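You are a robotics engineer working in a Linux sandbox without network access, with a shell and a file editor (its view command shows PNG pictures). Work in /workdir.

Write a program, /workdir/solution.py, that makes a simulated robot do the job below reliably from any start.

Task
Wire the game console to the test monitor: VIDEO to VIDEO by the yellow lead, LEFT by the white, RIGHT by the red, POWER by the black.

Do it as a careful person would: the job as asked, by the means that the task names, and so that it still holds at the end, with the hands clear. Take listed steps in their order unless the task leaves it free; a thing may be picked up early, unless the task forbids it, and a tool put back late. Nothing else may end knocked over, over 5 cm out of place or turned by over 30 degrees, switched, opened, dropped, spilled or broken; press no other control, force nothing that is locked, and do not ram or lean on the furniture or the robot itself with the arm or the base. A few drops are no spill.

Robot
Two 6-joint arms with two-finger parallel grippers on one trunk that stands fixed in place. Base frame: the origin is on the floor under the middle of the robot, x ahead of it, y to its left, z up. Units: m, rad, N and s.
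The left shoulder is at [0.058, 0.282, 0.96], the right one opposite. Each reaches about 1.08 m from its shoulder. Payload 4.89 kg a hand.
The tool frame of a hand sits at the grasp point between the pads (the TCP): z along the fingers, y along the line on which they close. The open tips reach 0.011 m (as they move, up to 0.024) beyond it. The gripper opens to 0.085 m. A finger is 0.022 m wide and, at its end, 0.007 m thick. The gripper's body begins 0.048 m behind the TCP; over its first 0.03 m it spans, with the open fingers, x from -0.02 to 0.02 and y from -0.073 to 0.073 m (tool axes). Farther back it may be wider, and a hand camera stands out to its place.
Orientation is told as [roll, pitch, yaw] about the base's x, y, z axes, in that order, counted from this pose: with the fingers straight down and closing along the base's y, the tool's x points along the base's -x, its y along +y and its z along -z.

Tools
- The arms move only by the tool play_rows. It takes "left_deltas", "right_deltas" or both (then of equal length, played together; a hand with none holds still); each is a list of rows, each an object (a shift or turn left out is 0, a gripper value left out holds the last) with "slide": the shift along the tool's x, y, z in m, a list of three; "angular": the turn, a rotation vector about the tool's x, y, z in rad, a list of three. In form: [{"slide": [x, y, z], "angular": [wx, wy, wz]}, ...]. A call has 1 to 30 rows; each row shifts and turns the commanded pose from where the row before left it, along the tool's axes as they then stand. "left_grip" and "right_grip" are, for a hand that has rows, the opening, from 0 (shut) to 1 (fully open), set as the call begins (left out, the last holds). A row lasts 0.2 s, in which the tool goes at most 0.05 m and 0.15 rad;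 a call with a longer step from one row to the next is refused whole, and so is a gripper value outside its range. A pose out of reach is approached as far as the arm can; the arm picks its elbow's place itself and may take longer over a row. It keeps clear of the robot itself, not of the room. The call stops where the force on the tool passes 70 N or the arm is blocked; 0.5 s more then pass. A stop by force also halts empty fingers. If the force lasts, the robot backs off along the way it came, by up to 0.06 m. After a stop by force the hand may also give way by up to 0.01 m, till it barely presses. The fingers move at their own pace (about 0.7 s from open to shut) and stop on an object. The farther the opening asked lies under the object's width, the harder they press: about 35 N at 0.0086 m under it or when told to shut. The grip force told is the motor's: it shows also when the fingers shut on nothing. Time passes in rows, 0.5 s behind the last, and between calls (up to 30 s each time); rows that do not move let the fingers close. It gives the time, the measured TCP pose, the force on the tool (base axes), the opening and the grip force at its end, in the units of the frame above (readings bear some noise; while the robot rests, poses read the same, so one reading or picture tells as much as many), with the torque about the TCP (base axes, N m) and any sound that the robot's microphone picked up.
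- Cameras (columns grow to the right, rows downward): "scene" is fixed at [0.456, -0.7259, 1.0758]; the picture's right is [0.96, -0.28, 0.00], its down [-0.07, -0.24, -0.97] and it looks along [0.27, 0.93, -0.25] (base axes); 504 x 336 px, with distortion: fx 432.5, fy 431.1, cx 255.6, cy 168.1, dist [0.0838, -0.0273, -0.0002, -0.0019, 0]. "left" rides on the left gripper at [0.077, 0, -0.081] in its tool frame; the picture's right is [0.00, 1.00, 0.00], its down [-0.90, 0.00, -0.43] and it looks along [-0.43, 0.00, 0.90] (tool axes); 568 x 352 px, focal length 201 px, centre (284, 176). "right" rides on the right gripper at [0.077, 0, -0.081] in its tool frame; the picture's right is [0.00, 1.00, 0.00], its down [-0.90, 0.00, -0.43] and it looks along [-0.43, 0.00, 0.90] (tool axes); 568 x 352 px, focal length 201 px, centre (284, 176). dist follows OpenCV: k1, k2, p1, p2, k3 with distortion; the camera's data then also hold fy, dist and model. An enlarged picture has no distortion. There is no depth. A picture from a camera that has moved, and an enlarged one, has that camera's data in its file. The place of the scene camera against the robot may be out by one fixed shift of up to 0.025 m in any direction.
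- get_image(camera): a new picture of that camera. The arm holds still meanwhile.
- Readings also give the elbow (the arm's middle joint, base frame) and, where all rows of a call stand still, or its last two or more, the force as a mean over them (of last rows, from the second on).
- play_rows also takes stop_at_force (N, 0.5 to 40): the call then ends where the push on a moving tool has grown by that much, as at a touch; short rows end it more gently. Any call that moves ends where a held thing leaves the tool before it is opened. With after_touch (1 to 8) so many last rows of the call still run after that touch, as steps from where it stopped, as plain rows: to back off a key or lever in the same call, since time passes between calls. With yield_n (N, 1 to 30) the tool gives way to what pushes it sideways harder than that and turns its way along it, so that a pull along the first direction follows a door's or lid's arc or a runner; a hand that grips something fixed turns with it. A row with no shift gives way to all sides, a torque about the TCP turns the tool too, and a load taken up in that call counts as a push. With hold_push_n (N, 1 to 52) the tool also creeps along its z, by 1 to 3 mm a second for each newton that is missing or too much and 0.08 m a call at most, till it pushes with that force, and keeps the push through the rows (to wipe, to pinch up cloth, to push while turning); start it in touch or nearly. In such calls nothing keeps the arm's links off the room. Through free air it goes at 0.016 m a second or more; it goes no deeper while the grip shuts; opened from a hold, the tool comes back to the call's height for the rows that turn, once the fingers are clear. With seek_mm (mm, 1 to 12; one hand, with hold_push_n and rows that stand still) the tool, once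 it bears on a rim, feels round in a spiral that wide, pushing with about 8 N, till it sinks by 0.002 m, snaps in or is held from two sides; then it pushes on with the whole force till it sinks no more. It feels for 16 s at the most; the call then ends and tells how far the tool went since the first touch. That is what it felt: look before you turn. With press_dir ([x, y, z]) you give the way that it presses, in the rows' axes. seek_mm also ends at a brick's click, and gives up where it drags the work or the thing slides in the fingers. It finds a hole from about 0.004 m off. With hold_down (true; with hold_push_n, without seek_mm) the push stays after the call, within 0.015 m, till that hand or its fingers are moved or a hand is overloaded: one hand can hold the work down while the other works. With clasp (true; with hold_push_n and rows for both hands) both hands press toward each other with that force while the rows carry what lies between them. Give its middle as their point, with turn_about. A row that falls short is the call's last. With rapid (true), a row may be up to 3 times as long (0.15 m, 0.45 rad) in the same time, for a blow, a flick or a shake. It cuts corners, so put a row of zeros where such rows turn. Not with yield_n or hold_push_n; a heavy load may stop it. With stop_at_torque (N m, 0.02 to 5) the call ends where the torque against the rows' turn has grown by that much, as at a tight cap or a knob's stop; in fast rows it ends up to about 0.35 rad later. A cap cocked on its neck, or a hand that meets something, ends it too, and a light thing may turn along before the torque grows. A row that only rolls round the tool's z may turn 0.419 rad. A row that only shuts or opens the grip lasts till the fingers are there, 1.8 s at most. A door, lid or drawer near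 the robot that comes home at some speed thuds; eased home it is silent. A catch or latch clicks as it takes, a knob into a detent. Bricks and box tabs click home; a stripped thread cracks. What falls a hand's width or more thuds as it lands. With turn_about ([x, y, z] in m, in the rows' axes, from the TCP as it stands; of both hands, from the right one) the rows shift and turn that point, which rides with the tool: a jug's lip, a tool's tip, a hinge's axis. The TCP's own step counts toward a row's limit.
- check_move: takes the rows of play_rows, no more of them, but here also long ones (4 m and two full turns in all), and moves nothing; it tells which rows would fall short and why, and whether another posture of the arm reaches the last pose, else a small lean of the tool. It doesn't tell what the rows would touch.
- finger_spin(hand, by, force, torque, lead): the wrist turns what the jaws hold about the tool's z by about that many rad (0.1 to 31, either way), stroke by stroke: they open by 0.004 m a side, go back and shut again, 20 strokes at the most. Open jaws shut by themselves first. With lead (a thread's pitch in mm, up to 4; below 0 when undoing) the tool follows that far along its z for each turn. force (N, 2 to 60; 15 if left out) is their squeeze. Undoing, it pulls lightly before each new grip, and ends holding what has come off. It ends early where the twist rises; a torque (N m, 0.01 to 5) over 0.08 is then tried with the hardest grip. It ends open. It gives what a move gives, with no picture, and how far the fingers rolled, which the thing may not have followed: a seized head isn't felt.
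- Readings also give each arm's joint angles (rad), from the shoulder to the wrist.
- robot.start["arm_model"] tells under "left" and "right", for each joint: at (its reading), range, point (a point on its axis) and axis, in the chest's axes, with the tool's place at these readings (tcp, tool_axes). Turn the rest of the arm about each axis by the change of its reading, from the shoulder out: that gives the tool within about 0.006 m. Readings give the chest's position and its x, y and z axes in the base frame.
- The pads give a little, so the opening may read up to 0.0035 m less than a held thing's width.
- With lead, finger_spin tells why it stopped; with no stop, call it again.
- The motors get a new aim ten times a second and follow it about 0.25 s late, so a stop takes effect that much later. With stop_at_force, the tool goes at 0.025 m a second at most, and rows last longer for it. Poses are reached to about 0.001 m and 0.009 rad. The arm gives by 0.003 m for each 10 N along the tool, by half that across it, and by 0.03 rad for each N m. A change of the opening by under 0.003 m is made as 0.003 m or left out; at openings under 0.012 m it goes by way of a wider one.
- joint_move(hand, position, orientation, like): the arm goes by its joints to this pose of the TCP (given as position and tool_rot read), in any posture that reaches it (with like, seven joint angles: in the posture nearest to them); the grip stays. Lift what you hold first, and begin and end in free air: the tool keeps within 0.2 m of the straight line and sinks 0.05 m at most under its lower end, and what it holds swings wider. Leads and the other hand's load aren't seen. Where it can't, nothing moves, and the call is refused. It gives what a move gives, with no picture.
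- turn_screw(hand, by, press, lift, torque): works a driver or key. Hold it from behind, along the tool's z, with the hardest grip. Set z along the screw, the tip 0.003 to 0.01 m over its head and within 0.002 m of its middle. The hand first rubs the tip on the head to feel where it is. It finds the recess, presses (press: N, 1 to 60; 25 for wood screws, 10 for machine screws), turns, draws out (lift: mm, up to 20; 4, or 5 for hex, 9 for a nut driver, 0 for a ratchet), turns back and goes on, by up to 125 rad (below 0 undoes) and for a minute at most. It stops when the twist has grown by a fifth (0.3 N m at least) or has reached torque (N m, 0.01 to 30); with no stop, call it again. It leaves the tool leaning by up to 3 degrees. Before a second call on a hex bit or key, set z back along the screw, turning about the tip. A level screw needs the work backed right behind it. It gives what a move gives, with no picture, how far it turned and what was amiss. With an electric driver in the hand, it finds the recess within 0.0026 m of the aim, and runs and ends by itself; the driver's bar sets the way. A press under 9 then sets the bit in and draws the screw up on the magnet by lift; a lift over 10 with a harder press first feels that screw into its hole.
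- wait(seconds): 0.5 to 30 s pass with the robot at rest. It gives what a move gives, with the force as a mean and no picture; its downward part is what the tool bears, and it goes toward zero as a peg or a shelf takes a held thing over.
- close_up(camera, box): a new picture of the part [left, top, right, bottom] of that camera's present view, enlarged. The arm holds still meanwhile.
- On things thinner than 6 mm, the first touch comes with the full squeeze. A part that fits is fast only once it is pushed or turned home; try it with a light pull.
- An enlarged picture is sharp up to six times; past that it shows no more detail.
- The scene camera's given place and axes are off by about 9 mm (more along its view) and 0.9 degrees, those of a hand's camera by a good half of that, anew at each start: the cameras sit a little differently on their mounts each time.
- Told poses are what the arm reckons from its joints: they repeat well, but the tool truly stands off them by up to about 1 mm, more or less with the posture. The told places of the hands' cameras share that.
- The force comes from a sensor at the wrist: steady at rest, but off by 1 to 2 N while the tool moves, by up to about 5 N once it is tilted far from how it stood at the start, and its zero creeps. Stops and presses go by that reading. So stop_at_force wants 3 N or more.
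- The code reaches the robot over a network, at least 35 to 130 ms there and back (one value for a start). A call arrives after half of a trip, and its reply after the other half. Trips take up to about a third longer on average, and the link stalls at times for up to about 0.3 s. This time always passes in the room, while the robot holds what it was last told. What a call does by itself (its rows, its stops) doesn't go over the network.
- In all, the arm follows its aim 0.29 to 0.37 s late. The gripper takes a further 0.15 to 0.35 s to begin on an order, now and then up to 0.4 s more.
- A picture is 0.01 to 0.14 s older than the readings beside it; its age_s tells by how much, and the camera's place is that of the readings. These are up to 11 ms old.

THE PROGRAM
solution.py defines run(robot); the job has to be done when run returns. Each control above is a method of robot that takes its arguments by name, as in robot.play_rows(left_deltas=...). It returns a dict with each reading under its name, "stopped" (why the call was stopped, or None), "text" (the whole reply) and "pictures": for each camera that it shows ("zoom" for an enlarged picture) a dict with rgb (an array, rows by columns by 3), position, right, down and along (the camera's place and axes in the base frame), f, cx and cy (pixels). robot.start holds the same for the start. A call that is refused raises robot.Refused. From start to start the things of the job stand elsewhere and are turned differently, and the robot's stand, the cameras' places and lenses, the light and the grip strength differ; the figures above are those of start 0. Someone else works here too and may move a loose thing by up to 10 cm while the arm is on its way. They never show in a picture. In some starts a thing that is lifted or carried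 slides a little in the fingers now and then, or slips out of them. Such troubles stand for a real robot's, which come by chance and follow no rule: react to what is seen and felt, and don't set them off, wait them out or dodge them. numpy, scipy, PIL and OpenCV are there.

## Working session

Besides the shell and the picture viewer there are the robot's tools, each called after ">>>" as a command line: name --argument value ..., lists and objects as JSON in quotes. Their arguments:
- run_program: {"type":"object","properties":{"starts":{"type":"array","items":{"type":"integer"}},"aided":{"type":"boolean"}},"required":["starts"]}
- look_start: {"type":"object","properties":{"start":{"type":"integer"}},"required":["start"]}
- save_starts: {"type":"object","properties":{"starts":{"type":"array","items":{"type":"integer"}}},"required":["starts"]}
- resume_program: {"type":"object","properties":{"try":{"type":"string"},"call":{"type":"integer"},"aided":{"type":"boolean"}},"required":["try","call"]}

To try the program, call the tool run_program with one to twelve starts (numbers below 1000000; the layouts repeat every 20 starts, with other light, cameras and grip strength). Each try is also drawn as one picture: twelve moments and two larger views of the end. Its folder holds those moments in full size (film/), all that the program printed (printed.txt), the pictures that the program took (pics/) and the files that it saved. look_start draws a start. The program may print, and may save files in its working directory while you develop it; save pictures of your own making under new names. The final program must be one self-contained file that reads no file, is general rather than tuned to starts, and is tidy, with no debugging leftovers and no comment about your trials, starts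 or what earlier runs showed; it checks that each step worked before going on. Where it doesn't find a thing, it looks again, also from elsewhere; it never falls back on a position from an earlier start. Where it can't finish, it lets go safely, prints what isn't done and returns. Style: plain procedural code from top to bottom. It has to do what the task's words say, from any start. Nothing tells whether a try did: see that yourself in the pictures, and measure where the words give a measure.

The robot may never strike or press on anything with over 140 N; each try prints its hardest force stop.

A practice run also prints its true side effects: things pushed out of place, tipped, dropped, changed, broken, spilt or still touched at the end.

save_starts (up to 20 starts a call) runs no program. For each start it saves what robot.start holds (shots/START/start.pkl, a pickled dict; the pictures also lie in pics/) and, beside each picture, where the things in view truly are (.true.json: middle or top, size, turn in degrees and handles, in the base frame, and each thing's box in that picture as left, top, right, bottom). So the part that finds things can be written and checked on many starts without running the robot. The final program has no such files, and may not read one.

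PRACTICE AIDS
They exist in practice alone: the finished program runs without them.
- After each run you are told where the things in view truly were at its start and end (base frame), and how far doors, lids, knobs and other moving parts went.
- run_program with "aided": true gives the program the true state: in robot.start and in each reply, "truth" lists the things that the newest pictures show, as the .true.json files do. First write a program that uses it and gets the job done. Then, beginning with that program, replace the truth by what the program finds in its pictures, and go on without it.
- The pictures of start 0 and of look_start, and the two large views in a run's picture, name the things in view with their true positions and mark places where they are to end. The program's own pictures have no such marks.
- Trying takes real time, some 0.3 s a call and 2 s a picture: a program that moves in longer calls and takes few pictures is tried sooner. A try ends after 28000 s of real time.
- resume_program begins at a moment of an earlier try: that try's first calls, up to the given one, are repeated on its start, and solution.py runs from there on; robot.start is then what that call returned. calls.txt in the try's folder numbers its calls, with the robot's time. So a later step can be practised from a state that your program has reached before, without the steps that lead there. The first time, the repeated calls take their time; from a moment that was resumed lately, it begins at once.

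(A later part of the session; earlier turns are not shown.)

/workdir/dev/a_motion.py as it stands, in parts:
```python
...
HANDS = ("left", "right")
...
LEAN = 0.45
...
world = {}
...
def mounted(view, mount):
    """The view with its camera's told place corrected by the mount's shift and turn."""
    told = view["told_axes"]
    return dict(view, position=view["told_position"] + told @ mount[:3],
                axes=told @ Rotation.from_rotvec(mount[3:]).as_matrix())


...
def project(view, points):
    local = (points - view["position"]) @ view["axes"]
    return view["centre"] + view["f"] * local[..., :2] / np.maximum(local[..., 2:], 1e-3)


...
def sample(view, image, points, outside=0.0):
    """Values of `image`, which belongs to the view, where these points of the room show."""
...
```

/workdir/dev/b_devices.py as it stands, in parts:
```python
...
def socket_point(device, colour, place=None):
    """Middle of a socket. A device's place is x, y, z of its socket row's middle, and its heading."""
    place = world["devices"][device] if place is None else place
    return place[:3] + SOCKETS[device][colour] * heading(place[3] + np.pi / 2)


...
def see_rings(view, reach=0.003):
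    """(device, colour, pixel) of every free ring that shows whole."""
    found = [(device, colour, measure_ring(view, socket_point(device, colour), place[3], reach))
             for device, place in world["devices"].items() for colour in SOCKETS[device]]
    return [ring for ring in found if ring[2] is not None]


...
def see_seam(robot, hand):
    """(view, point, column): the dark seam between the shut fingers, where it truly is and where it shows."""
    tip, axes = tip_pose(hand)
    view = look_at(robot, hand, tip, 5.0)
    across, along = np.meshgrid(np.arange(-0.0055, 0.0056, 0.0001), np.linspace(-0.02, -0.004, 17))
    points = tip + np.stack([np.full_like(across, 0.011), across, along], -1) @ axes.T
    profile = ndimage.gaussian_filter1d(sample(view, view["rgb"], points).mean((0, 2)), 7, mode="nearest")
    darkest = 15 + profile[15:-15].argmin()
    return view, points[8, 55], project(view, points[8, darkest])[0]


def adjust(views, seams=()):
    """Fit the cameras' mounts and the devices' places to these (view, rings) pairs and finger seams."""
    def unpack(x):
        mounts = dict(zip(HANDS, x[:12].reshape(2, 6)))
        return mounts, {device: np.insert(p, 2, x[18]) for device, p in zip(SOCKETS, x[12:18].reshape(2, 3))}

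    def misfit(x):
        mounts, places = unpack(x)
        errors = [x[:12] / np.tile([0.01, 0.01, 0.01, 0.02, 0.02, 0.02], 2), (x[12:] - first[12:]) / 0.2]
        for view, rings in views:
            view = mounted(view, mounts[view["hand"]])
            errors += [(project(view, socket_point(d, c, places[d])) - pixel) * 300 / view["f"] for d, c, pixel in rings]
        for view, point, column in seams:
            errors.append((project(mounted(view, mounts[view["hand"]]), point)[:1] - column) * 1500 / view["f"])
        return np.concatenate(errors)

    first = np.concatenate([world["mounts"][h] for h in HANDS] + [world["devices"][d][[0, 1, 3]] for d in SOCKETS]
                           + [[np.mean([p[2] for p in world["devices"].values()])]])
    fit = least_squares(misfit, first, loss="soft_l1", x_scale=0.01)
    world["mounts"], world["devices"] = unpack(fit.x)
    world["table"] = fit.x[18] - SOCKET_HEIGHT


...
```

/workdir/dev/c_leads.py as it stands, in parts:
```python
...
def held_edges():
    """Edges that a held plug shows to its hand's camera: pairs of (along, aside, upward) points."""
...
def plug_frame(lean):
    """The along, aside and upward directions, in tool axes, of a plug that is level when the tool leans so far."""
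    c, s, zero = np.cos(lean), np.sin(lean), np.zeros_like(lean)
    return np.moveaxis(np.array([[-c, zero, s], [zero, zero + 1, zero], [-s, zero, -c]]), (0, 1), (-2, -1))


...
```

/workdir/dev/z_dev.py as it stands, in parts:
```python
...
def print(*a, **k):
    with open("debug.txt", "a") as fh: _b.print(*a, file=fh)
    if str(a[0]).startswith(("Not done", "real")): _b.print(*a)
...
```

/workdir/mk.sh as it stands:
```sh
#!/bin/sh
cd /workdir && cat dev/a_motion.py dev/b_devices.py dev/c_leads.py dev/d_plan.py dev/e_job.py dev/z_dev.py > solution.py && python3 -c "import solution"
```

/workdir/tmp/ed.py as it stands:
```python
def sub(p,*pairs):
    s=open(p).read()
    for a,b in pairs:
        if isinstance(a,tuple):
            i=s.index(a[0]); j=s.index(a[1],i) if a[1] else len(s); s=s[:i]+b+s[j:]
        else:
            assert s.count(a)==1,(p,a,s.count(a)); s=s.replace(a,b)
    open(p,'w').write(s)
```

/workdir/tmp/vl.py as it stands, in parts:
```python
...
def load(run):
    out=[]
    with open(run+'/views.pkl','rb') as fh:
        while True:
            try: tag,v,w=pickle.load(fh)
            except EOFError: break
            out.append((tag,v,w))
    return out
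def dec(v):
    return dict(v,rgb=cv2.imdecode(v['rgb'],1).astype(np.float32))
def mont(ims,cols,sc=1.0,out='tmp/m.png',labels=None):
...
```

```bash
cd /workdir && cat tmp/vl.py; cat > tmp/t18.py <<'EOF'
# calibration summary of runs
import sys,glob; sys.path.insert(0,'tmp')
from sv import *
for run in sorted(sum((glob.glob(a) for a in sys.argv[1:]),[])):
    V=load(run)
    i=next(i for i,(t,_,_) in enumerate(V) if t.startswith('seat_console'))
    w=V[i][2]
    print(run[5:],'z',round(w['devices']['monitor'][2],4),*[(w['mounts'][h]*[1e3,1e3,1e3,57.3,57.3,57.3]).round(1) for h in HANDS], w['devices']['monitor'][[0,1,3]])
EOF
python3 tmp/t18.py 'runs/014_*' 'runs/013_*'
```

```text
import pickle, cv2, numpy as np
def load(run):
    out=[]
    with open(run+'/views.pkl','rb') as fh:
        while True:
            try: tag,v,w=pickle.load(fh)
            except EOFError: break
            out.append((tag,v,w))
    return out
def dec(v):
    return dict(v,rgb=cv2.imdecode(v['rgb'],1).astype(np.float32))
def mont(ims,cols,sc=1.0,out='tmp/m.png',labels=None):
    h=max(i.shape[0] for i in ims); w=max(i.shape[1] for i in ims); o=[]
    for k,i in enumerate(ims):
        c=np.zeros((h,w,3),np.uint8); i=np.clip(i,0,255).astype(np.uint8)
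        c[:i.shape[0],:i.shape[1]]=i[...,::-1] if i.ndim==3 else i[...,None]
        if sc!=1: c=cv2.resize(c,None,fx=sc,fy=sc,interpolation=cv2.INTER_AREA if sc<1 else cv2.INTER_CUBIC)
        if labels: cv2.putText(c,str(labels[k]),(3,14),0,0.5,(0,255,0),1)
        o.append(c)
    while len(o)%cols: o.append(np.zeros_like(o[0]))
    cv2.imwrite(out,np.vstack([np.hstack(o[i:i+cols]) for i in range(0,len(o),cols)]))
if __name__=='__main__':
    import sys
    V=load(sys.argv[1]); ids=[int(a) for a in sys.argv[4:]]
    mont([dec(V[i][1])['rgb'] for i in ids],int(sys.argv[2]),float(sys.argv[3]),labels=ids)
013_start111 z 0.7752 [ 0.8 -3.6 -3.8  0.6  0.   0.2] [ 0.3 -2.4  1.8 -0.3  0.2 -0.8] [ 0.8498 -0.0849  0.    ]
013_start112 z 0.774 [ 5.1  2.2 -1.3  0.  -0.6 -0.3] [-3.4 -0.7  5.3 -0.2  0.   0.5] [ 0.7494 -0.1857 -0.0027]
013_start114 z 0.7748 [ 5.  -2.6 -4.2 -0.4 -0.5 -0.2] [ -0.3  -2.  -20.6  -0.6   0.    0. ] [ 0.7834 -0.184  -0.0082]
013_start115 z 0.7747 [ 2.3 -1.6  3.8 -0.4 -0.2 -0.1] [ -2.8   1.3 -10.7   0.2  -0.1   0.3] [ 0.7001 -0.0351 -0.0012]
013_start117 z 0.7745 [-0.8 -1.8 -8.9 -0.1  0.2  0.6] [-2.8  1.2 -2.5  0.3 -0.1 -0.4] [ 0.6842 -0.0436  0.0293]
013_start119 z 0.7741 [-2.   2.4  4.4 -0.5  0.3 -0. ] [-0.8  7.   0.   0.2 -0.1 -0.1] [ 0.7493 -0.1355 -0.0007]
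013_start120 z 0.7746 [-1.1  0.1 19.9  0.1  0.2  0.1] [-4.9 -0.7  3.2 -0.  -0.2  0.4] [ 0.8389 -0.1386  0.0029]
013_start123 z 0.7745 [ 0.1  1.1  4.4 -0.6  0.6 -0.3] [-0.3 -2.   4.2  0.6 -0.2 -0.4] [ 0.8504 -0.0848  0.0002]
013_start125 z 0.7745 [-5.2 -5.8 -9.1 -0.5  0.1 -0.3] [ 0.1 -3.8 -8.2  0.  -0.4 -0.2] [ 0.7497 -0.1352 -0.0038]
013_start126 z 0.7744 [ -2.    1.3 -10.1   1.1  -0.3   0. ] [-1.3  0.6  4.8 -0.  -0.5  0. ] [ 0.7003 -0.0357 -0.0014]
013_start128 z 0.7754 [-1.6 -4.  -8.   0.2 -0.2  0.3] [-1.3 -2.7  7.1 -0.1  0.2 -0.2] [ 0.7507 -0.1349  0.0033]
013_start130 z 0.7743 [-0.4  0.5 -1.1 -0.5 -0.7 -0.3] [-3.9  1.3 -2.9  0.5  0.1 -0.3] [ 0.7387 -0.0935 -0.0154]
014_start201 z 0.7747 [ 1.  -2.7 -4.9  0.2  0.5  0.7] [ 1.4 -1.   5.4  0.2 -0.4  0.1] [ 0.7999 -0.0847 -0.0021]
014_start202 z 0.7756 [-11.8  -4.3  -7.7   0.4   1.1  -0.3] [-1.4  3.9 -7.1  0.3 -0.5  0.2] [ 0.7003 -0.036  -0.0031]
014_start204 z 0.7743 [-2.3 -4.1  0.2  0.1 -0.3  0.2] [-0.5 -4.2 -0.8 -0.2  0.3  0.5] [ 0.7    -0.1849  0.0012]
014_start207 z 0.7745 [ 0.2 -2.3 -3.  -0.7 -0.5  0.2] [-2.1 -4.8  9.1  0.2  0.2  0.2] [ 0.75   -0.0851  0.0041]
014_start209 z 0.7752 [-2.1  4.9 11.3 -0.3  0.3  0.7] [ 3.4  5.   7.8 -0.3  0.3  0.1] [ 0.7504 -0.085  -0.0009]
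014_start213 z 0.7738 [-1.5 -3.2 -1.1  0.4  0.  -0.4] [-2.4 -3.6 -5.8 -0.2  0.3 -0.1] [ 0.7396 -0.1938  0.0094]
014_start216 z 0.7738 [-0.1  0.7  5.9  0.1  0.5 -0.2] [5.6 2.5 7.9 0.  0.5 0.2] [ 0.8    -0.1352  0.0033]
014_start218 z 0.7744 [  0.1   1.  -11.1   0.5  -0.1   0.4] [ 3.  -3.1 -4.3  0.4 -0.  -0.2] [ 0.7501 -0.185   0.0009]
014_start220 z 0.7733 [-1.7 -3.4 -8.3  0.5  0.4 -0.1] [-3.5 -0.3 -4.4  0.  -0.  -0.2] [ 0.8388 -0.1388  0.0017]
014_start225 z 0.7746 [ 0.8 -0.5 15.2 -0.  -0.1  0.3] [ 1.1 -5.5  0.9 -0.2  0.1 -0.2] [ 0.7494 -0.1346 -0.0001]
014_start226 z 0.7743 [-0.6  0.3 -4.2 -0.1  0.  -0.2] [-0.9  0.1  7.1  0.1 -0.4 -0. ] [ 0.6998 -0.0348 -0.0038]
014_start228 z 0.7749 [-4.1  5.3  1.3  0.1 -0.2  0.2] [ 2.7  4.5 -1.4  0.1  0.5 -0.2] [ 0.7493 -0.1356  0.0013]
```

```bash
cd /workdir && python3 - <<'EOF'
import sys,glob; sys.path.insert(0,'tmp')
from sv import *
V=load('runs/014_start202')
for i,(t,v,w) in enumerate(V[:34]): print(i,t[:40],v['hand'],round(v['f']),v['opening'],end=' ; ')
i=next(i for i,(t,_,_) in enumerate(V) if t.startswith('seat_console'))
world.update(V[i][2])
print()
for k,(t,v,w) in enumerate(V[:i]):
    if t.startswith('calibrate'):
        v=mounted(dec(v),world['mounts'][v['hand']])
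        R=see_rings(v); print(k,v['hand'],[(d[0]+c[0],*(px-project(v,socket_point(d,c))).round(1).tolist()) for d,c,px in R])
ims=[]
for k,(t,v,w) in enumerate(V[:i]):
    if t.startswith('see_seam'):
        v=mounted(dec(v),world['mounts'][v['hand']]); im=v['rgb'].clip(0,255).astype(np.uint8).copy()
        tip,axes=v['tool']
        for z in (-0.02,-0.012,-0.004,0):
            for y in (-0.0055,0,0.0055): cv2.circle(im,tuple(project(v,tip+axes@[0.011,y,z]).round().astype(int).tolist()),2,(255,0,0),-1)
        ims.append(im)
ims+=[dec(V[k][1])['rgb'] for k in (26,27,29,30)]
mont(ims,2)
EOF
```

```text
0 find_devices left 442 0.0853 ; 1 find_devices right 442 0.0853 ; 2 calibrate left 402 0.0853 ; 3 calibrate right 402 0.0853 ; 4 calibrate left 402 0.0853 ; 5 calibrate right 402 0.0853 ; 6 calibrate left 402 0.0853 ; 7 calibrate right 402 0.0853 ; 8 calibrate left 402 0.0853 ; 9 calibrate right 402 0.0853 ; 10 calibrate left 402 0.0853 ; 11 calibrate right 402 0.0853 ; 12 calibrate left 402 0.0853 ; 13 calibrate right 402 0.0853 ; 14 see_seam/calibrate left 1004 0.0 ; 15 see_seam/calibrate right 1004 0.0 ; 16 seat_console left 402 0.0772 ; 17 survey_views/survey left 301 0.0853 ; 18 survey_views/survey left 301 0.0853 ; 19 survey_views/survey right 301 0.0848 ; 20 survey_views/survey right 301 0.0848 ; 21 survey_views/survey left 321 0.0853 ; 22 survey_views/survey left 321 0.0853 ; 23 survey_views/survey right 321 0.0848 ; 24 survey_views/survey right 321 0.0848 ; 25 take_plug/see_to right 702 0.0221 ; 26 plug_in/see_to right 602 0.012 ; 27 plug_in/see_to right 1004 0.012 ; 28 plug_in/see_to right 1004 0.012 ; 29 plug_in/see_to right 1004 0.012 ; 30 plug_in/see_to right 1004 0.012 ; 31 plug_in/see_to right 1004 0.012 ; 32 plug_in/see_to right 1004 0.012 ; 33 plug_in/see_to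 right 1004 0.012 ; 
2 left [('cb', 0.5, -0.3), ('cy', -0.0, -0.3), ('cw', -0.1, -0.1), ('cr', 0.3, -0.0), ('mb', -0.6, -0.2)]
3 right [('cr', 1.2, 0.4), ('mb', -0.3, -0.0), ('mw', 0.1, -0.2), ('my', 0.1, -0.2), ('mr', 0.2, -0.2), ('mg', 0.1, -0.3)]
4 left [('cb', 0.6, -0.1), ('cy', 0.1, 0.3), ('cw', 0.2, 0.4), ('cr', 0.6, 0.3), ('mb', 0.0, 0.4)]
5 right [('cr', -0.8, 0.7), ('mb', -1.1, 0.4), ('mw', -0.7, 0.6), ('my', -0.5, 0.7), ('mr', -0.3, 0.9), ('mg', -0.1, 1.1)]
6 left [('cb', -0.2, -0.6), ('cy', -0.1, -0.3), ('cw', 0.6, -0.0), ('cr', 2.1, 0.6)]
7 right [('mb', -0.9, 0.0), ('mw', -0.3, -0.2), ('my', -0.2, -0.3), ('mr', -0.2, -0.5), ('mg', -0.2, -0.6)]
8 left [('cb', 0.5, 0.1), ('cy', -0.1, 0.1), ('cw', -0.1, -0.0), ('cr', 0.2, -0.1), ('mb', -0.8, -0.8)]
9 right [('cr', 0.4, -0.6), ('mw', -0.4, -0.4), ('my', -0.2, -0.2), ('mr', -0.1, -0.1), ('mg', -0.1, 0.2)]
10 left [('cb', 0.6, -0.7), ('cy', 0.1, -0.4), ('cw', -0.1, -0.2), ('cr', 0.1, 0.2), ('mb', -1.1, 0.5), ('mw', 0.5, 0.8)]
11 right [('cr', 1.6, 1.0), ('mb', -0.0, 0.2), ('mw', 0.3, -0.0), ('my', 0.3, -0.2), ('mr', 0.2, -0.5), ('mg', 0.1, -0.6)]
12 left [('cb', -1.9, 0.0), ('cy', -2.8, 0.1), ('cw', -3.3, 0.1), ('cr', -3.2, 0.1)]
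13 right [('mw', 1.6, -0.1), ('my', 1.6, -0.1), ('mr', 1.5, -0.0)]
```

View /workdir/tmp/m.png

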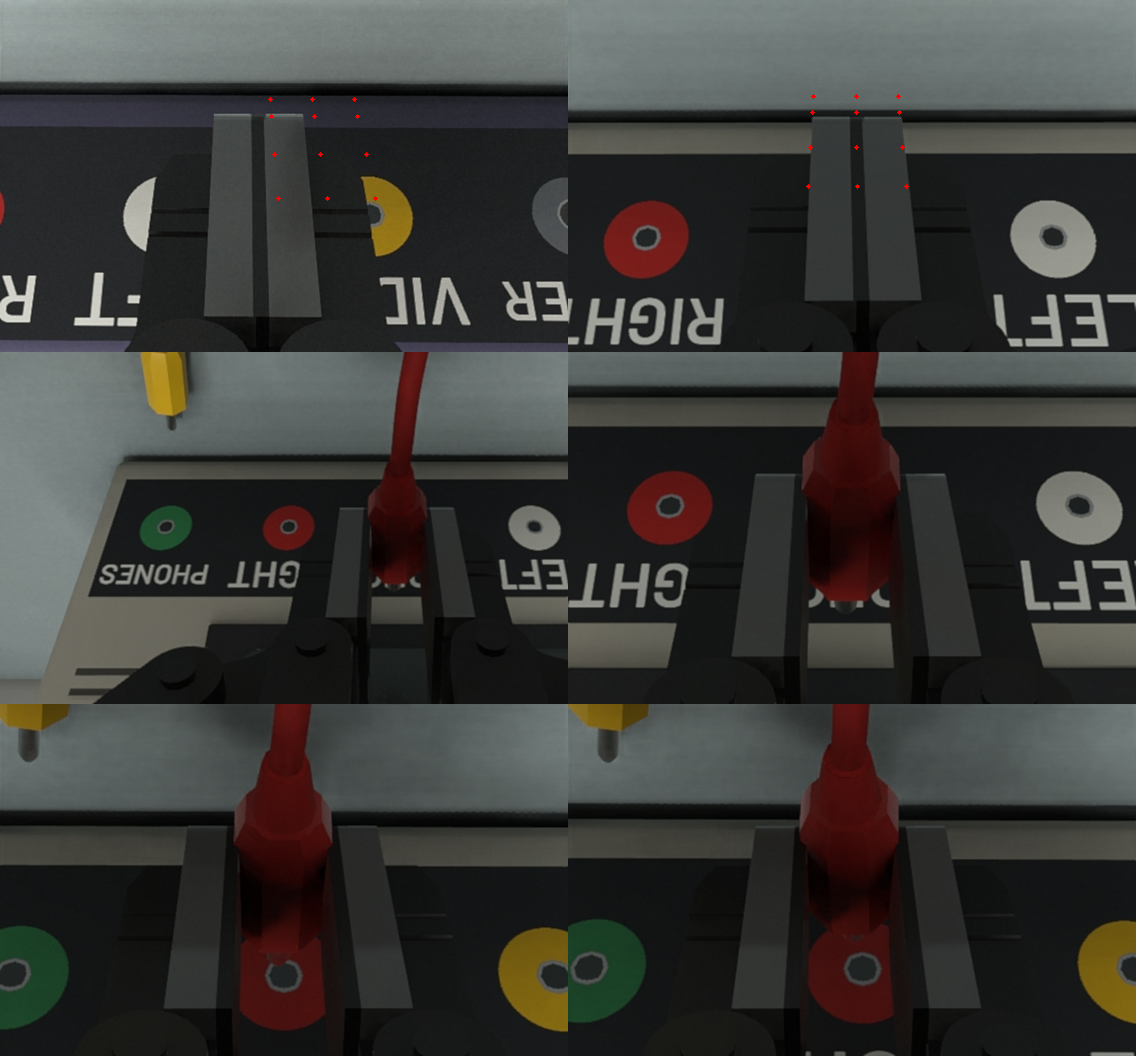

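```bash
cd /workdir && cat > tmp/edit23.py <<'EOF'
import sys; sys.path.insert(0,'tmp')
from ed import sub
sub('dev/b_devices.py',
(('    across, along = np.meshgrid(np.arange(-0.0055','def adjust'),
'''    across, along = np.meshgrid(np.linspace(-0.01, 0.01, 201), np.linspace(-0.02, -0.006, 15))
    points = tip + np.stack([np.full_like(across, 0.011), across, along], -1) @ axes.T
    profile = ndimage.gaussian_filter1d(sample(view, view["rgb"], points).mean((0, 2)), 5, mode="nearest")
    between_lighter = np.minimum(profile[:-50], profile[50:]) - profile[25:-25]
    return view, points[7, 100], project(view, points[7, 25 + between_lighter.argmax()])[0]


'''))
EOF
cp dev/b_devices.py tmp/b_old.py; python3 tmp/edit23.py && cat > tmp/t19.py <<'EOF'
import sys,glob; sys.path.insert(0,'tmp')
from sv import *
import copy
for run in sorted(sum((glob.glob(a) for a in sys.argv[1:]),[])):
    V=[]
    with open(run+'/views.pkl','rb') as fh:
        while True:
            V.append(pickle.load(fh))
            if V[-1][0].startswith('seat_console'): break
    ks=[k for k,(t,_,_) in enumerate(V) if t.startswith('see_seam')]
    world.clear(); world.update(copy.deepcopy(V[ks[0]][2]))
    views=[dec(v) for t,v,_ in V if t.startswith('calibrate')]
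    views=[(v,see_rings(mounted(v,world['mounts'][v['hand']]))) for v in views]
    seams=[];o=[]
    for k in ks:
        v=dec(V[k][1]); tip_pose=lambda h:v['tool']; look_at=lambda *a:v
        s=see_seam(None,v['hand']); seams.append(s)
        tip,axes=v['tool']
        across, along = np.meshgrid(np.linspace(-0.01, 0.01, 201), np.linspace(-0.02, -0.006, 15))
        points = tip + np.stack([np.full_like(across, 0.011), across, along], -1) @ axes.T
        p=ndimage.gaussian_filter1d(sample(v, v["rgb"], points).mean((0, 2)), 5, mode="nearest"); c=np.minimum(p[:-50],p[50:])-p[25:-25]; j=c.argmax()
        o.append(f"{(j-75)/10:5.1f}mm c {c[j]:4.0f}/{np.delete(c,range(max(j-15,0),min(j+15,151))).max():3.0f}")
    z0=world['devices']['monitor'][2]
    adjust(views,seams)
    res=[np.abs(np.mean([px-project(mounted(v,world['mounts'][v['hand']]),socket_point(d,c)) for d,c,px in R],0)).max() for v,R in views if R]
    print(run[5:],*o,'z',round(z0,4),round(V[-1][2]['devices']['monitor'][2],4),round(world['devices']['monitor'][2],4),'res',round(max(res),1),'dx',[round(1e3*(world['mounts'][h][0]-V[-1][2]['mounts'][h][0]),1) for h in HANDS])
EOF
python3 tmp/t19.py 'runs/014_*' 'runs/013_*' 'runs/010_*' | sed 's/np.float64//g'
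```

```text
Traceback (most recent call last):
  File "/workdir/tmp/t19.py", line 17, in <module>
    s=see_seam(None,v['hand']); seams.append(s)
  File "<string>", line 342, in see_seam
  File "<string>", line 85, in tip_pose
KeyError: 'left_tool_rot'
```

```bash
cd /workdir && sed -i "s/tip_pose=lambda h:v\['tool'\]; look_at=lambda \*a:v/sv.tip_pose=lambda h:v['tool']; sv.look_at=lambda *a:v/; s/^import copy/import copy, sv/" tmp/t19.py && python3 tmp/t19.py 'runs/014_*' 'runs/013_*' 'runs/010_*' | sed 's/np.float64//g'
```

```text
010_start101   1.4mm c   23/  4  -0.1mm c   19/  1 z 0.7748 0.7747 0.7747 res 0.5 dx [(0.0), (-0.0)]
010_start102   1.4mm c   14/  4   0.1mm c   25/  1 z 0.775 0.7749 0.7749 res 0.4 dx [(0.0), (0.0)]
010_start104  -1.0mm c   25/  0  -0.4mm c   26/  1 z 0.7747 0.7748 0.7748 res 0.3 dx [(-0.0), (-0.0)]
010_start105  -0.4mm c   25/  1   1.0mm c   25/  1 z 0.7747 0.7747 0.7747 res 0.4 dx [(-0.0), (0.1)]
010_start107  -0.3mm c   30/  1   0.2mm c   28/  1 z 0.7746 0.7748 0.7748 res 0.3 dx [(0.0), (-0.0)]
010_start108   0.0mm c   29/  1   0.0mm c   29/  1 z 0.7747 0.7747 0.7747 res 0.2 dx [(-0.1), (0.0)]
010_start109  -0.1mm c   24/  1   0.4mm c   25/  2 z 0.7742 0.7741 0.7741 res 0.3 dx [(0.0), (-0.0)]
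010_start110   0.2mm c   25/  3  -0.3mm c   23/  2 z 0.7745 0.7745 0.7745 res 0.3 dx [(0.0), (-0.0)]
013_start111   0.6mm c   21/  1   0.4mm c   25/  1 z 0.7754 0.7752 0.7752 res 0.3 dx [(0.0), (-0.1)]
013_start112  -1.6mm c   24/  0   0.4mm c   17/  1 z 0.7739 0.774 0.774 res 0.6 dx [(-0.1), (0.0)]
013_start114   0.7mm c   26/  1  -0.4mm c   26/  1 z 0.7749 0.7748 0.7748 res 0.4 dx [(-0.0), (0.0)]
013_start115   1.6mm c   22/  5  -0.3mm c   28/  1 z 0.7749 0.7747 0.7747 res 0.7 dx [(-0.0), (-0.0)]
013_start117   1.0mm c   32/  1   0.1mm c   32/  1 z 0.7747 0.7745 0.7745 res 0.4 dx [(0.0), (0.0)]
013_start119  -0.1mm c   32/  1   1.0mm c   30/  8 z 0.774 0.7741 0.7741 res 0.8 dx [(-0.0), (0.0)]
013_start120   0.0mm c   29/  1   0.9mm c   31/  0 z 0.7745 0.7746 0.7746 res 0.4 dx [(-0.0), (0.0)]
013_start123  -0.3mm c   25/  1  -0.3mm c   24/  1 z 0.7744 0.7745 0.7745 res 0.3 dx [(0.0), (-0.1)]
013_start125   1.9mm c   26/  1  -0.8mm c   27/  1 z 0.7746 0.7745 0.7745 res 0.4 dx [(0.0), (-0.0)]
013_start126   1.1mm c   27/  1   0.2mm c   25/  1 z 0.7744 0.7744 0.7744 res 0.4 dx [(0.0), (0.0)]
013_start128  -0.6mm c   29/  0   0.5mm c   26/  1 z 0.7754 0.7754 0.7754 res 0.4 dx [(-0.0), (0.0)]
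013_start130  -1.2mm c   27/  0  -0.3mm c   26/  1 z 0.7744 0.7743 0.7743 res 0.3 dx [(-0.0), (-0.0)]
014_start201  -0.6mm c   32/  1   0.6mm c   21/  1 z 0.7746 0.7747 0.7747 res 0.4 dx [(0.0), (-0.0)]
014_start202  -3.5mm c   26/  2   0.7mm c   26/  1 z 0.775 0.7756 0.7754 res 1.0 dx [(10.3), (-1.0)]
014_start204   0.2mm c   31/  0   0.8mm c   26/  1 z 0.7743 0.7743 0.7743 res 0.4 dx [(-0.0), (0.0)]
014_start207  -1.1mm c   30/  0  -0.1mm c   27/  1 z 0.7747 0.7745 0.7745 res 0.6 dx [(-0.0), (-0.0)]
014_start209  -0.1mm c   28/  0   1.6mm c   27/  1 z 0.7752 0.7752 0.7752 res 0.5 dx [(0.0), (0.0)]
014_start213   0.1mm c   29/  1   0.0mm c   31/  0 z 0.7738 0.7738 0.7738 res 0.3 dx [(-0.0), (-0.0)]
014_start216  -0.5mm c   23/  1  -0.7mm c   21/  1 z 0.7736 0.7738 0.7738 res 0.6 dx [(0.0), (-0.0)]
014_start218  -0.7mm c   30/  0  -0.4mm c   27/  1 z 0.7744 0.7744 0.7744 res 0.3 dx [(-0.0), (0.1)]
014_start220  -0.4mm c   26/  1   0.0mm c   23/  1 z 0.7732 0.7733 0.7733 res 0.3 dx [(-0.0), (-0.0)]
014_start225  -0.1mm c   29/  1   0.9mm c   25/  1 z 0.7745 0.7746 0.7746 res 0.3 dx [(0.0), (0.0)]
014_start226  -0.1mm c   28/  0   0.4mm c   35/  1 z 0.7742 0.7743 0.7743 res 0.4 dx [(0.0), (-0.0)]
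014_start228  -0.4mm c   32/  1   0.1mm c   23/  2 z 0.775 0.7749 0.7749 res 0.5 dx [(0.0), (-0.0)]
```

```bash
cd /workdir && sed -n '81,100p;147,156p' runs/014_start202/debug.txt | cut -c1-130; cat > tmp/t20.py <<'EOF'
import glob,re,collections
seqs=collections.Counter()
for run in sorted(glob.glob('runs/01[034]_*')):
    import os
    f=run+'/debug.txt' if os.path.exists(run+'/debug.txt') else run+'/printed.txt'
    cur=None;out=[]
    for l in open(f):
        if l.startswith('survey'): cur=re.findall(r"'(\w+)', '(\w+)'\)",l); cur=cur[-1][0][0]+cur[-1][1][0].upper() if cur else ''
        if 'front error' in l: out.append([cur])
        m=re.match(r'\s+push short (\S+) \[\s*(\S+)\s+(\S+)\s+(\S+)\s*\](.*)',l)
        if m: out[-1].append(f"{float(m[1])*1e3:.1f}/{-float(m[2]):.0f}"+('S' if 'snap' in m[5] else '')+('!' if 'True' in m[5] else ''))
    if '202' in run or '105' in run: continue
    odd=[' '.join(o) for o in out if not (len(o)==2 and 'S' in o[1])]
    print(run[5:],len(out),'|',' ; '.join(odd))
EOF
python3 tmp/t20.py
```

```text
survey 0 yC yM rC rM bC bM wC wM lost: [] -> ('black', 'monitor')
   direct left [ 0.6125  0.1452  0.7436  0.7244 -0.0013] [ 0.5158  0.1488  0.7476 -0.9     0.    ]
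   close look [0.6142 0.1436 0.7452 0.6961 0.0422] 0.82
   rings True [-0.     -0.0029  0.    ]
   held [-0.4726  0.      0.9587 -0.    ] [-0.8202 -1.2162 -4.9805 -0.9819] 0.46
   held [-0.4726  0.      0.9587 -0.    ] [-0.159   0.3663  3.018   4.7359] 0.55
   held [-0.159   0.3663  3.018   4.7359] [-0.6733  0.6402  7.6777  6.0922] 0.5
   front error [-0.0002  0.0001 -0.0003]
   push short 0.0083 [-2.8  0.6  0.2]  True
   push short 0.0077 [-2.7  0.4  0. ]  True
   push short 0.0059 [-3.9  0.8  0.3]  True
   held [-4.1218  0.6402  9.402   6.0922] [-4.0868  0.45   10.3758 -1.5922] 0.51
   held [-4.0868  0.45   10.3758 -1.5922] [-4.1336  0.2769 11.9965 -0.4568] 0.51
   held [-4.1336  0.2769 11.9965 -0.4568] [-4.1179  0.3699  9.4079 -4.8064] 0.49
   front error [-0.0001 -0.0002  0.0003]
   push short 0.0099 [-2.7  1.2  0.3]  True
   held [-3.515   0.2769 11.6872 -0.4568] [-3.5743  0.288   9.7596 -4.0727] 0.53
   held [-3.5743  0.288   9.7596 -4.0727] [-3.5986 -0.4193  7.4448  7.7994] 0.6
      doubt 0 
survey 0 yC yM rC rM bC bM wC wM lost: [] -> ('red', 'console')
survey 0 yC yM rC rM bC bM wC wM lost: [] -> ('red', 'monitor')
   direct right [ 0.4926 -0.0264  0.7469 -0.6186  0.0222] [ 0.5007 -0.0146  0.7476 -0.9     0.    ]
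   close look [ 0.4927 -0.0261  0.7463 -0.6124  0.0012] 1.0
   rings True [0.0006 0.0013 0.    ]
   held [0.3997 0.     1.6587 0.    ] [-0.2528 -0.3003  0.6693  0.0017] 0.71
   held [-0.2528 -0.3003  0.6693  0.0017] [-0.4659 -0.1288  1.2489 -0.3817] 0.68
   held [-0.4659 -0.1288  1.2489 -0.3817] [-0.8222  0.0144  1.1066 -0.4608] 0.68
   front error [-0.0002  0.0002 -0.0002]
   push short 0.0001 [-13.    1.3   1.6]  heard: snap False
      doubt -0.04  heard: snap
010_start101 8 | 
010_start102 8 | 
010_start104 9 | yC 3.5/-2! 0.4/10S
010_start107 8 | 
010_start108 8 | 
010_start109 8 | 
010_start110 8 | yC 4.8/1! 0.8/16S
013_start111 8 | 
013_start112 9 | rM 15.2/-0!
013_start114 8 | 
013_start115 8 | 
013_start117 8 | wC 6.2/-0! 1.4/15S ; wM 4.2/-2! -0.0/8S
013_start119 8 | yM 3.3/-3! 0.6/9S
013_start120 8 | 
013_start123 8 | wM 6.5/-1! 0.9/13S
013_start125 12 | bC -1.1/9 -5.9/10 -7.4/15 -12.0/14S ; bM 9.7/-0! ; bM 7.1/2! 5.0/3! 3.6/25 -2.2/26 -8.6/22 -9.8/29 ; bM -3.8/0 -7.7/0 -9.0/8 -9.4/16 -9.6/30 -9.5/38 ; bM -4.0/1 -8.4/1 -10.5/6 -10.6/19 -10.6/31 -10.5/41
013_start126 8 | 
013_start128 8 | 
013_start130 8 | 
014_start201 8 | 
014_start204 8 | 
014_start207 10 | wC 7.7/-0! 6.6/0! 6.5/2! ; wC 8.6/1! ; wC 5.5/0! 0.9/15S
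014_start209 8 | yC 4.0/-0! 0.0/10S
014_start213 8 | wC 6.0/1! 5.7/1! 4.8/26 -2.3/29S
014_start216 9 | wM 5.7/0! -0.0/13S ; wC 8.5/0!
014_start218 8 | 
014_start220 8 | wM 7.2/1! 2.6/21S
014_start225 11 | rM 15.4/1! ; rM 14.7/1! ; rM 14.0/1! ; rM 6.4/1! 5.4/-0! 0.7/16S
014_start226 8 | 
014_start228 8 | wC 4.9/2! 3.5/3! -0.5/13S ; yC 2.9/-2! 2.0/14 -0.7/24S
```

```bash
cd /workdir && python3 - <<'EOF'
import pickle
T=[]
with open('runs/009_start6/truth.pkl','rb') as fh:
    while True:
        try: T.append(pickle.load(fh))
        except EOFError: break
print(len(T))
for n,t in T:
    if n==30: print(t); break
EOF
sed -n '/survey 2 yC yM rM bM wC wM? /,/survey 3/p' runs/013_start125/printed.txt | cut -c1-120 | head -24; grep -B5 -A3 "push short 0.015\|push short 0.014" runs/014_start225/debug.txt | cut -c1-120 | head -30;  grep -B6 -A12 "push short 0.0077" runs/014_start207/debug.txt | cut -c1-120
```

```text
405
[{'name': 'white lead', 'centre': [0.517, 0.327, 0.743], 'corners': [[0.445, 0.333, 0.742], [0.581, 0.257, 0.746], [0.616, 0.313, 0.746], [0.476, 0.379, 0.742]], 'top_z': 0.746}, {'name': 'white plug', 'centre': [0.637, 0.302, 0.746], 'size': [0.012, 0.012, 0.051], 'yaw': -117.0, 'tilt': 90, 'foot_top_z': [0.74, 0.752]}, {'name': 'white plug', 'centre': [0.602, 0.246, 0.746], 'size': [0.012, 0.012, 0.051], 'yaw': -117.0, 'tilt': 90, 'foot_top_z': [0.74, 0.752]}, {'name': 'black lead', 'centre': [0.489, 0.101, 0.743], 'corners': [[0.429, 0.123, 0.742], [0.423, 0.067, 0.742], [0.582, 0.081, 0.746], [0.578, 0.147, 0.746]], 'top_z': 0.746}, {'name': 'black plug', 'centre': [0.599, 0.15, 0.746], 'size': [0.012, 0.012, 0.046], 'yaw': -81.0, 'tilt': 90, 'foot_top_z': [0.74, 0.752]}, {'name': 'black plug', 'centre': [0.603, 0.084, 0.746], 'size': [0.012, 0.012, 0.046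], 'yaw': -81.0, 'tilt': 90, 'foot_top_z': [0.74, 0.752]}, {'name': 'red lead', 'centre': [0.547, 0.059, 0.753], 'corners': [[0.483, 0.028, 0.742], [0.622, -0.022, 0.747], [0.646, 0.141, 0.774], [0.503, 0.095, 0.751]], 'top_z': 0.774}, {'name': 'red plug', 'centre': [0.67, 0.141, 0.774], 'size': [0.012, 0.012, 0.051], 'yaw': -90.0, 'tilt': 90, 'foot_top_z': [0.767, 0.78]}, {'name': 'red plug', 'centre': [0.646, -0.022, 0.747], 'size': [0.012, 0.012, 0.051], 'yaw': -91.0, 'tilt': 88, 'foot_top_z': [0.739, 0.754]}, {'name': 'yellow lead', 'centre': [0.529, -0.045, 0.744], 'corners': [[0.458, -0.023, 0.744], [0.583, -0.121, 0.746], [0.629, -0.07, 0.746], [0.487, 0.014, 0.746]], 'top_z': 0.746}, {'name': 'yellow plug', 'centre': [0.65, -0.081, 0.746], 'size': [0.012, 0.012, 0.051], 'yaw': -117.0, 'tilt': 90, 'foot_top_z': [0.74, 0.752]}, {'name': 'yellow plug', 'centre': [0.603, -0.133, 0.746], 'size': [0.012, 0.012, 0.051], 'yaw': -119.0, 'tilt': 90, 'foot_top_z': [0.74, 0.752]}, {'name': 'game console', 'centre': [0.766, 0.208, 0.772], 'size': [0.21, 0.13, 0.064], 'yaw': -90.0, 'tilt': 0, 'foot_top_z': [0.74, 0.804]}, {'name': 'test monitor', 'centre': [0.765, -0.035, 0.847], 'size': [0.23, 0.13, 0.215], 'yaw': -90.0, 'tilt': 0, 'foot_top_z': [0.74, 0.955]}, {'name': 'direction key', 'centre': [0.55, -0.46, 0.746], 'size': [0.031, 0.031, 0.012], 'yaw': -70.0, 'tilt': 0, 'foot_top_z': [0.74, 0.751]}, {'name': 'contact rubber', 'centre': [0.639, -0.354, 0.756], 'size': [0.044, 0.044, 0.004], 'yaw': -90.0, 'tilt': 0, 'foot_top_z': [0.754, 0.758]}]
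survey 2 yC yM rM bM wC wM? lost: [] -> ('black', 'monitor')
   direct left [ 0.6388  0.0688  0.7452 -0.5696  0.0084] [ 0.5805 -0.0142  0.7465 -0.9     0.    ]
   close look [ 0.6387  0.0689  0.7454 -0.5591  0.0019] 0.91
   rings True [0.0002 0.0004 0.    ]
   held [ 5.2249  0.      0.4822 -0.1146] [ 3.5553  0.4234 -1.8328 -9.8357] 0.65
   held [ 3.5553  0.4234 -1.8328 -9.8357] [ 4.5055 -2.6559 -8.261  -0.7605] 0.56
   held [ 4.5055 -2.6559 -8.261  -0.7605] [ 5.2911 -4.8263 -6.5501  3.4783] 0.58
   front error [-0.     -0.0003  0.0001]
   push short 0.0097 [ 0.2  0.8 -0.5]  True
   held [ 5.6636 -4.8263 -6.7363  3.4783] [ 5.6709 -3.0121 -6.6238  1.9708] 0.54
   held [ 5.6709 -3.0121 -6.6238  1.9708] [ 5.9255 -4.9406 -5.9628 -1.2095] 0.58
   held [ 5.9255 -4.9406 -5.9628 -1.2095] [ 5.9398 -4.7204 -6.4513 -0.5156] 0.6
   front error [ 0.0001 -0.0007 -0.0006]
   push short 0.0071 [-1.5  1.3 -1.5]  True
   push short 0.005 [-2.6  1.2 -0.4]  True
   push short 0.0036 [-24.8   5.6  -1.5]  False
   push short -0.0022 [-26.3   4.2  -4.3]  False
   push short -0.0086 [-21.9   2.1  -5.2]  False
   push short -0.0098 [-29.3   3.1  -3.8]  False
   held [ 5.9398 -4.7204 -6.4513 -0.5156] [ 5.9421 -4.8743 -6.8296  4.7862] 0.55
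   held [ 5.9421 -4.8743 -6.8296  4.7862] [ 6.0574 -4.9495 -3.0327  1.8301] 0.53
   held [ 6.0574 -4.9495 -3.0327  1.8301] [  6.0724  -4.5831  -3.5939 -10.7033] 0.49
   front error [0.     0.0006 0.0002]
   push short -0.0038 [-0.2  0.8 -0.1]  False
   rings True [ 0.0004 -0.0011  0.    ]
   held [0.2245 0.     0.6197 0.5158] [-0.0865 -0.0622  0.5644  0.3423] 0.72
   held [-0.0865 -0.0622  0.5644  0.3423] [-0.88    0.3051 -0.309  -3.9055] 0.61
   held [-0.88    0.3051 -0.309  -3.9055] [-1.1729  0.1009 -0.653  -4.7654] 0.65
   front error [ 0.0001  0.0002 -0.0001]
   push short 0.0154 [-1.  -0.6  0.8]  True
   held [-0.0534  0.1009 -1.2127 -4.7654] [-0.1451  0.1352 -0.5652 -0.93  ] 0.61
   held [-0.1451  0.1352 -0.5652 -0.93  ] [-0.2199 -0.0083 -0.0926 -0.8835] 0.64
   held [-0.2199 -0.0083 -0.0926 -0.8835] [-0.3623  0.0722 -0.3121 -1.8032] 0.62
   front error [-0.0003  0.0003 -0.0001]
   push short 0.0147 [-1.3 -0.7  1. ]  True
   held [ 0.0135  0.0722 -0.5    -1.8032] [-0.1354  0.0535 -0.1759  0.8072] 0.62
   front error [ 0.0004 -0.0003 -0.0004]
   push short 0.014 [-0.6 -1.1  0.8]  True
   held [-0.4534  0.0535 -0.0169  0.8072] [-0.7275 -0.002  -0.0269  1.1994] 0.6
   held [-0.7275 -0.002  -0.0269  1.1994] [-0.7965  0.0071  1.858   6.2084] 0.67
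   held [-0.7965  0.0071  1.858   6.2084] [-0.7516  0.1368  1.4682  6.3432] 0.64
   direct left [ 0.6675  0.2974  0.7493  0.3958 -0.1943] [0.5497 0.1187 0.7465 0.9    0.    ]
   close look [ 0.6676  0.2976  0.7491  0.4002 -0.1905] 0.8
   rings True [0.0009 0.0002 0.    ]
   held [-0.4666  0.      1.0108 -3.6396] [-0.501   0.4606 -0.2004  5.2031] 0.7
   held [-0.501   0.4606 -0.2004  5.2031] [-0.1738  0.2611 -0.6215  5.3386] 0.59
   front error [ 0.0001  0.0002 -0.0002]
   push short 0.0077 [ 0.2 -2.   0.5]  True
   push short 0.0066 [-0.1 -0.6  1.4]  True
   push short 0.0065 [-2.  -1.7  0.7]  True
   held [-0.1738  0.2611 -0.6215  5.3386] [ 0.2014 -0.0296 -0.5061  6.4388] 0.62
   held [ 0.2014 -0.0296 -0.5061  6.4388] [ 0.1285  0.3712 -0.324   6.5111] 0.62
   front error [ 0.0001 -0.0003 -0.0001]
   push short 0.0086 [-0.9  0.   0.2]  True
   held [ 0.1285  0.3712 -0.324   6.5111] [ 0.0099  0.1731 -0.2543  6.7883] 0.62
   held [ 0.0099  0.1731 -0.2543  6.7883] [ 0.2547  0.1021 -0.6205  7.2097] 0.64
   held [ 0.2547  0.1021 -0.6205  7.2097] [ 0.8692  0.0974 -0.7804  7.2044] 0.63
   front error [0.0005 0.0001 0.0004]
   push short 0.0055 [-0.3 -0.6 -0.9]  True
   push short 0.0009 [-15.3  -0.8   1.4]  heard: snap False
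```

```bash
cd /workdir && cat > tmp/t21.py <<'EOF'
# dataset of in-hand pictures: one entry per plug_in
import sys,glob,re,os; sys.path.insert(0,'tmp')
from sv import *
D=[]
for run in sorted(glob.glob('runs/009_*')+glob.glob('runs/01[034]_*')):
    if run.endswith('105'): continue
    V=load(run); f=run+'/debug.txt' if os.path.exists(run+'/debug.txt') else run+'/printed.txt'
    hv=[(i,v,w) for i,(t,v,w) in enumerate(V) if t.startswith('plug_in') and v['f']/w['cameras'][v['hand']]['f']>4]
    k=0
    for l in open(f):
        if l.startswith('survey'): cur=re.findall(r"'(\w+)', '(\w+)'\)",l); cur=cur[-1] if cur else None
        if 'close look' in l: look=np.array(re.search(r'\[(.*?)\]',l)[1].split(),float)
        if 'rings' in l: D.append(dict(run=run[5:],end=cur,look=look,steps=[]))
        if l.startswith('   held'):
            a,b=[np.array(x.split(),float)/[1e3,1e3,1e3,57.3] for x in re.findall(r'\[(.*?)\]',l)]
            i,v,w=hv[k]; k+=1
            D[-1]['steps'].append(dict(id=i,view=v,guess=a,fit=b,score=float(l.split()[-1]),push=[],devices=w['devices'],table=w['table']))
        if 'push short' in l: D[-1]['steps'][-1]['push'].append((float(l.split()[2]),'snap' in l))
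    assert k==len(hv),(run,k,len(hv))
pickle.dump(D,open('tmp/held.pkl','wb')); print(len(D),sum(len(d['steps']) for d in D))
EOF
python3 tmp/t21.py && cat > tmp/hv.py <<'EOF'
import sys; sys.path.insert(0,'tmp')
from sv import *
D=pickle.load(open('tmp/held.pkl','rb'))
def overlay(view,seats,cols=((0,255,0),(255,0,255),(0,255,255)),gamma=0.6):
    im=(255*(view['rgb']/255).clip(0,1)**gamma).astype(np.uint8).copy(); tip,axes=view['tool']
    for s,c in zip(seats,cols):
        E=project(view,tip+(s[:3]@plug_frame(LEAN)+held_edges()@plug_frame(LEAN-s[3]))@axes.T)
        for a,b in E:
            for t in (0.1,0.5,0.9): cv2.circle(im,tuple((a*t+b*(1-t)).round().astype(int).tolist()),1,c,-1)
    return im[:330,194:374]
def find(run,end): return [d for d in D if d['run'].endswith(run) and d['end'][0][0]+d['end'][1][0].upper()==end]
if __name__=='__main__':
    ims=[];L=[]
    for a in sys.argv[1:]:
        run,end,n=a.split(':'); d=find(run,end)[0]
        for s in d['steps'][:int(n)]: ims.append(overlay(dec(s['view']),[s['fit']])); L.append(f"{run} {s['fit'][3]*57.3:.1f} {s['score']}")
    mont(ims,6,1.3,labels=L)
EOF
python3 tmp/hv.py 225:rM:3 207:wC:2 213:wC:2 216:wC:2 112:rM:3
```

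```text
285 884
```

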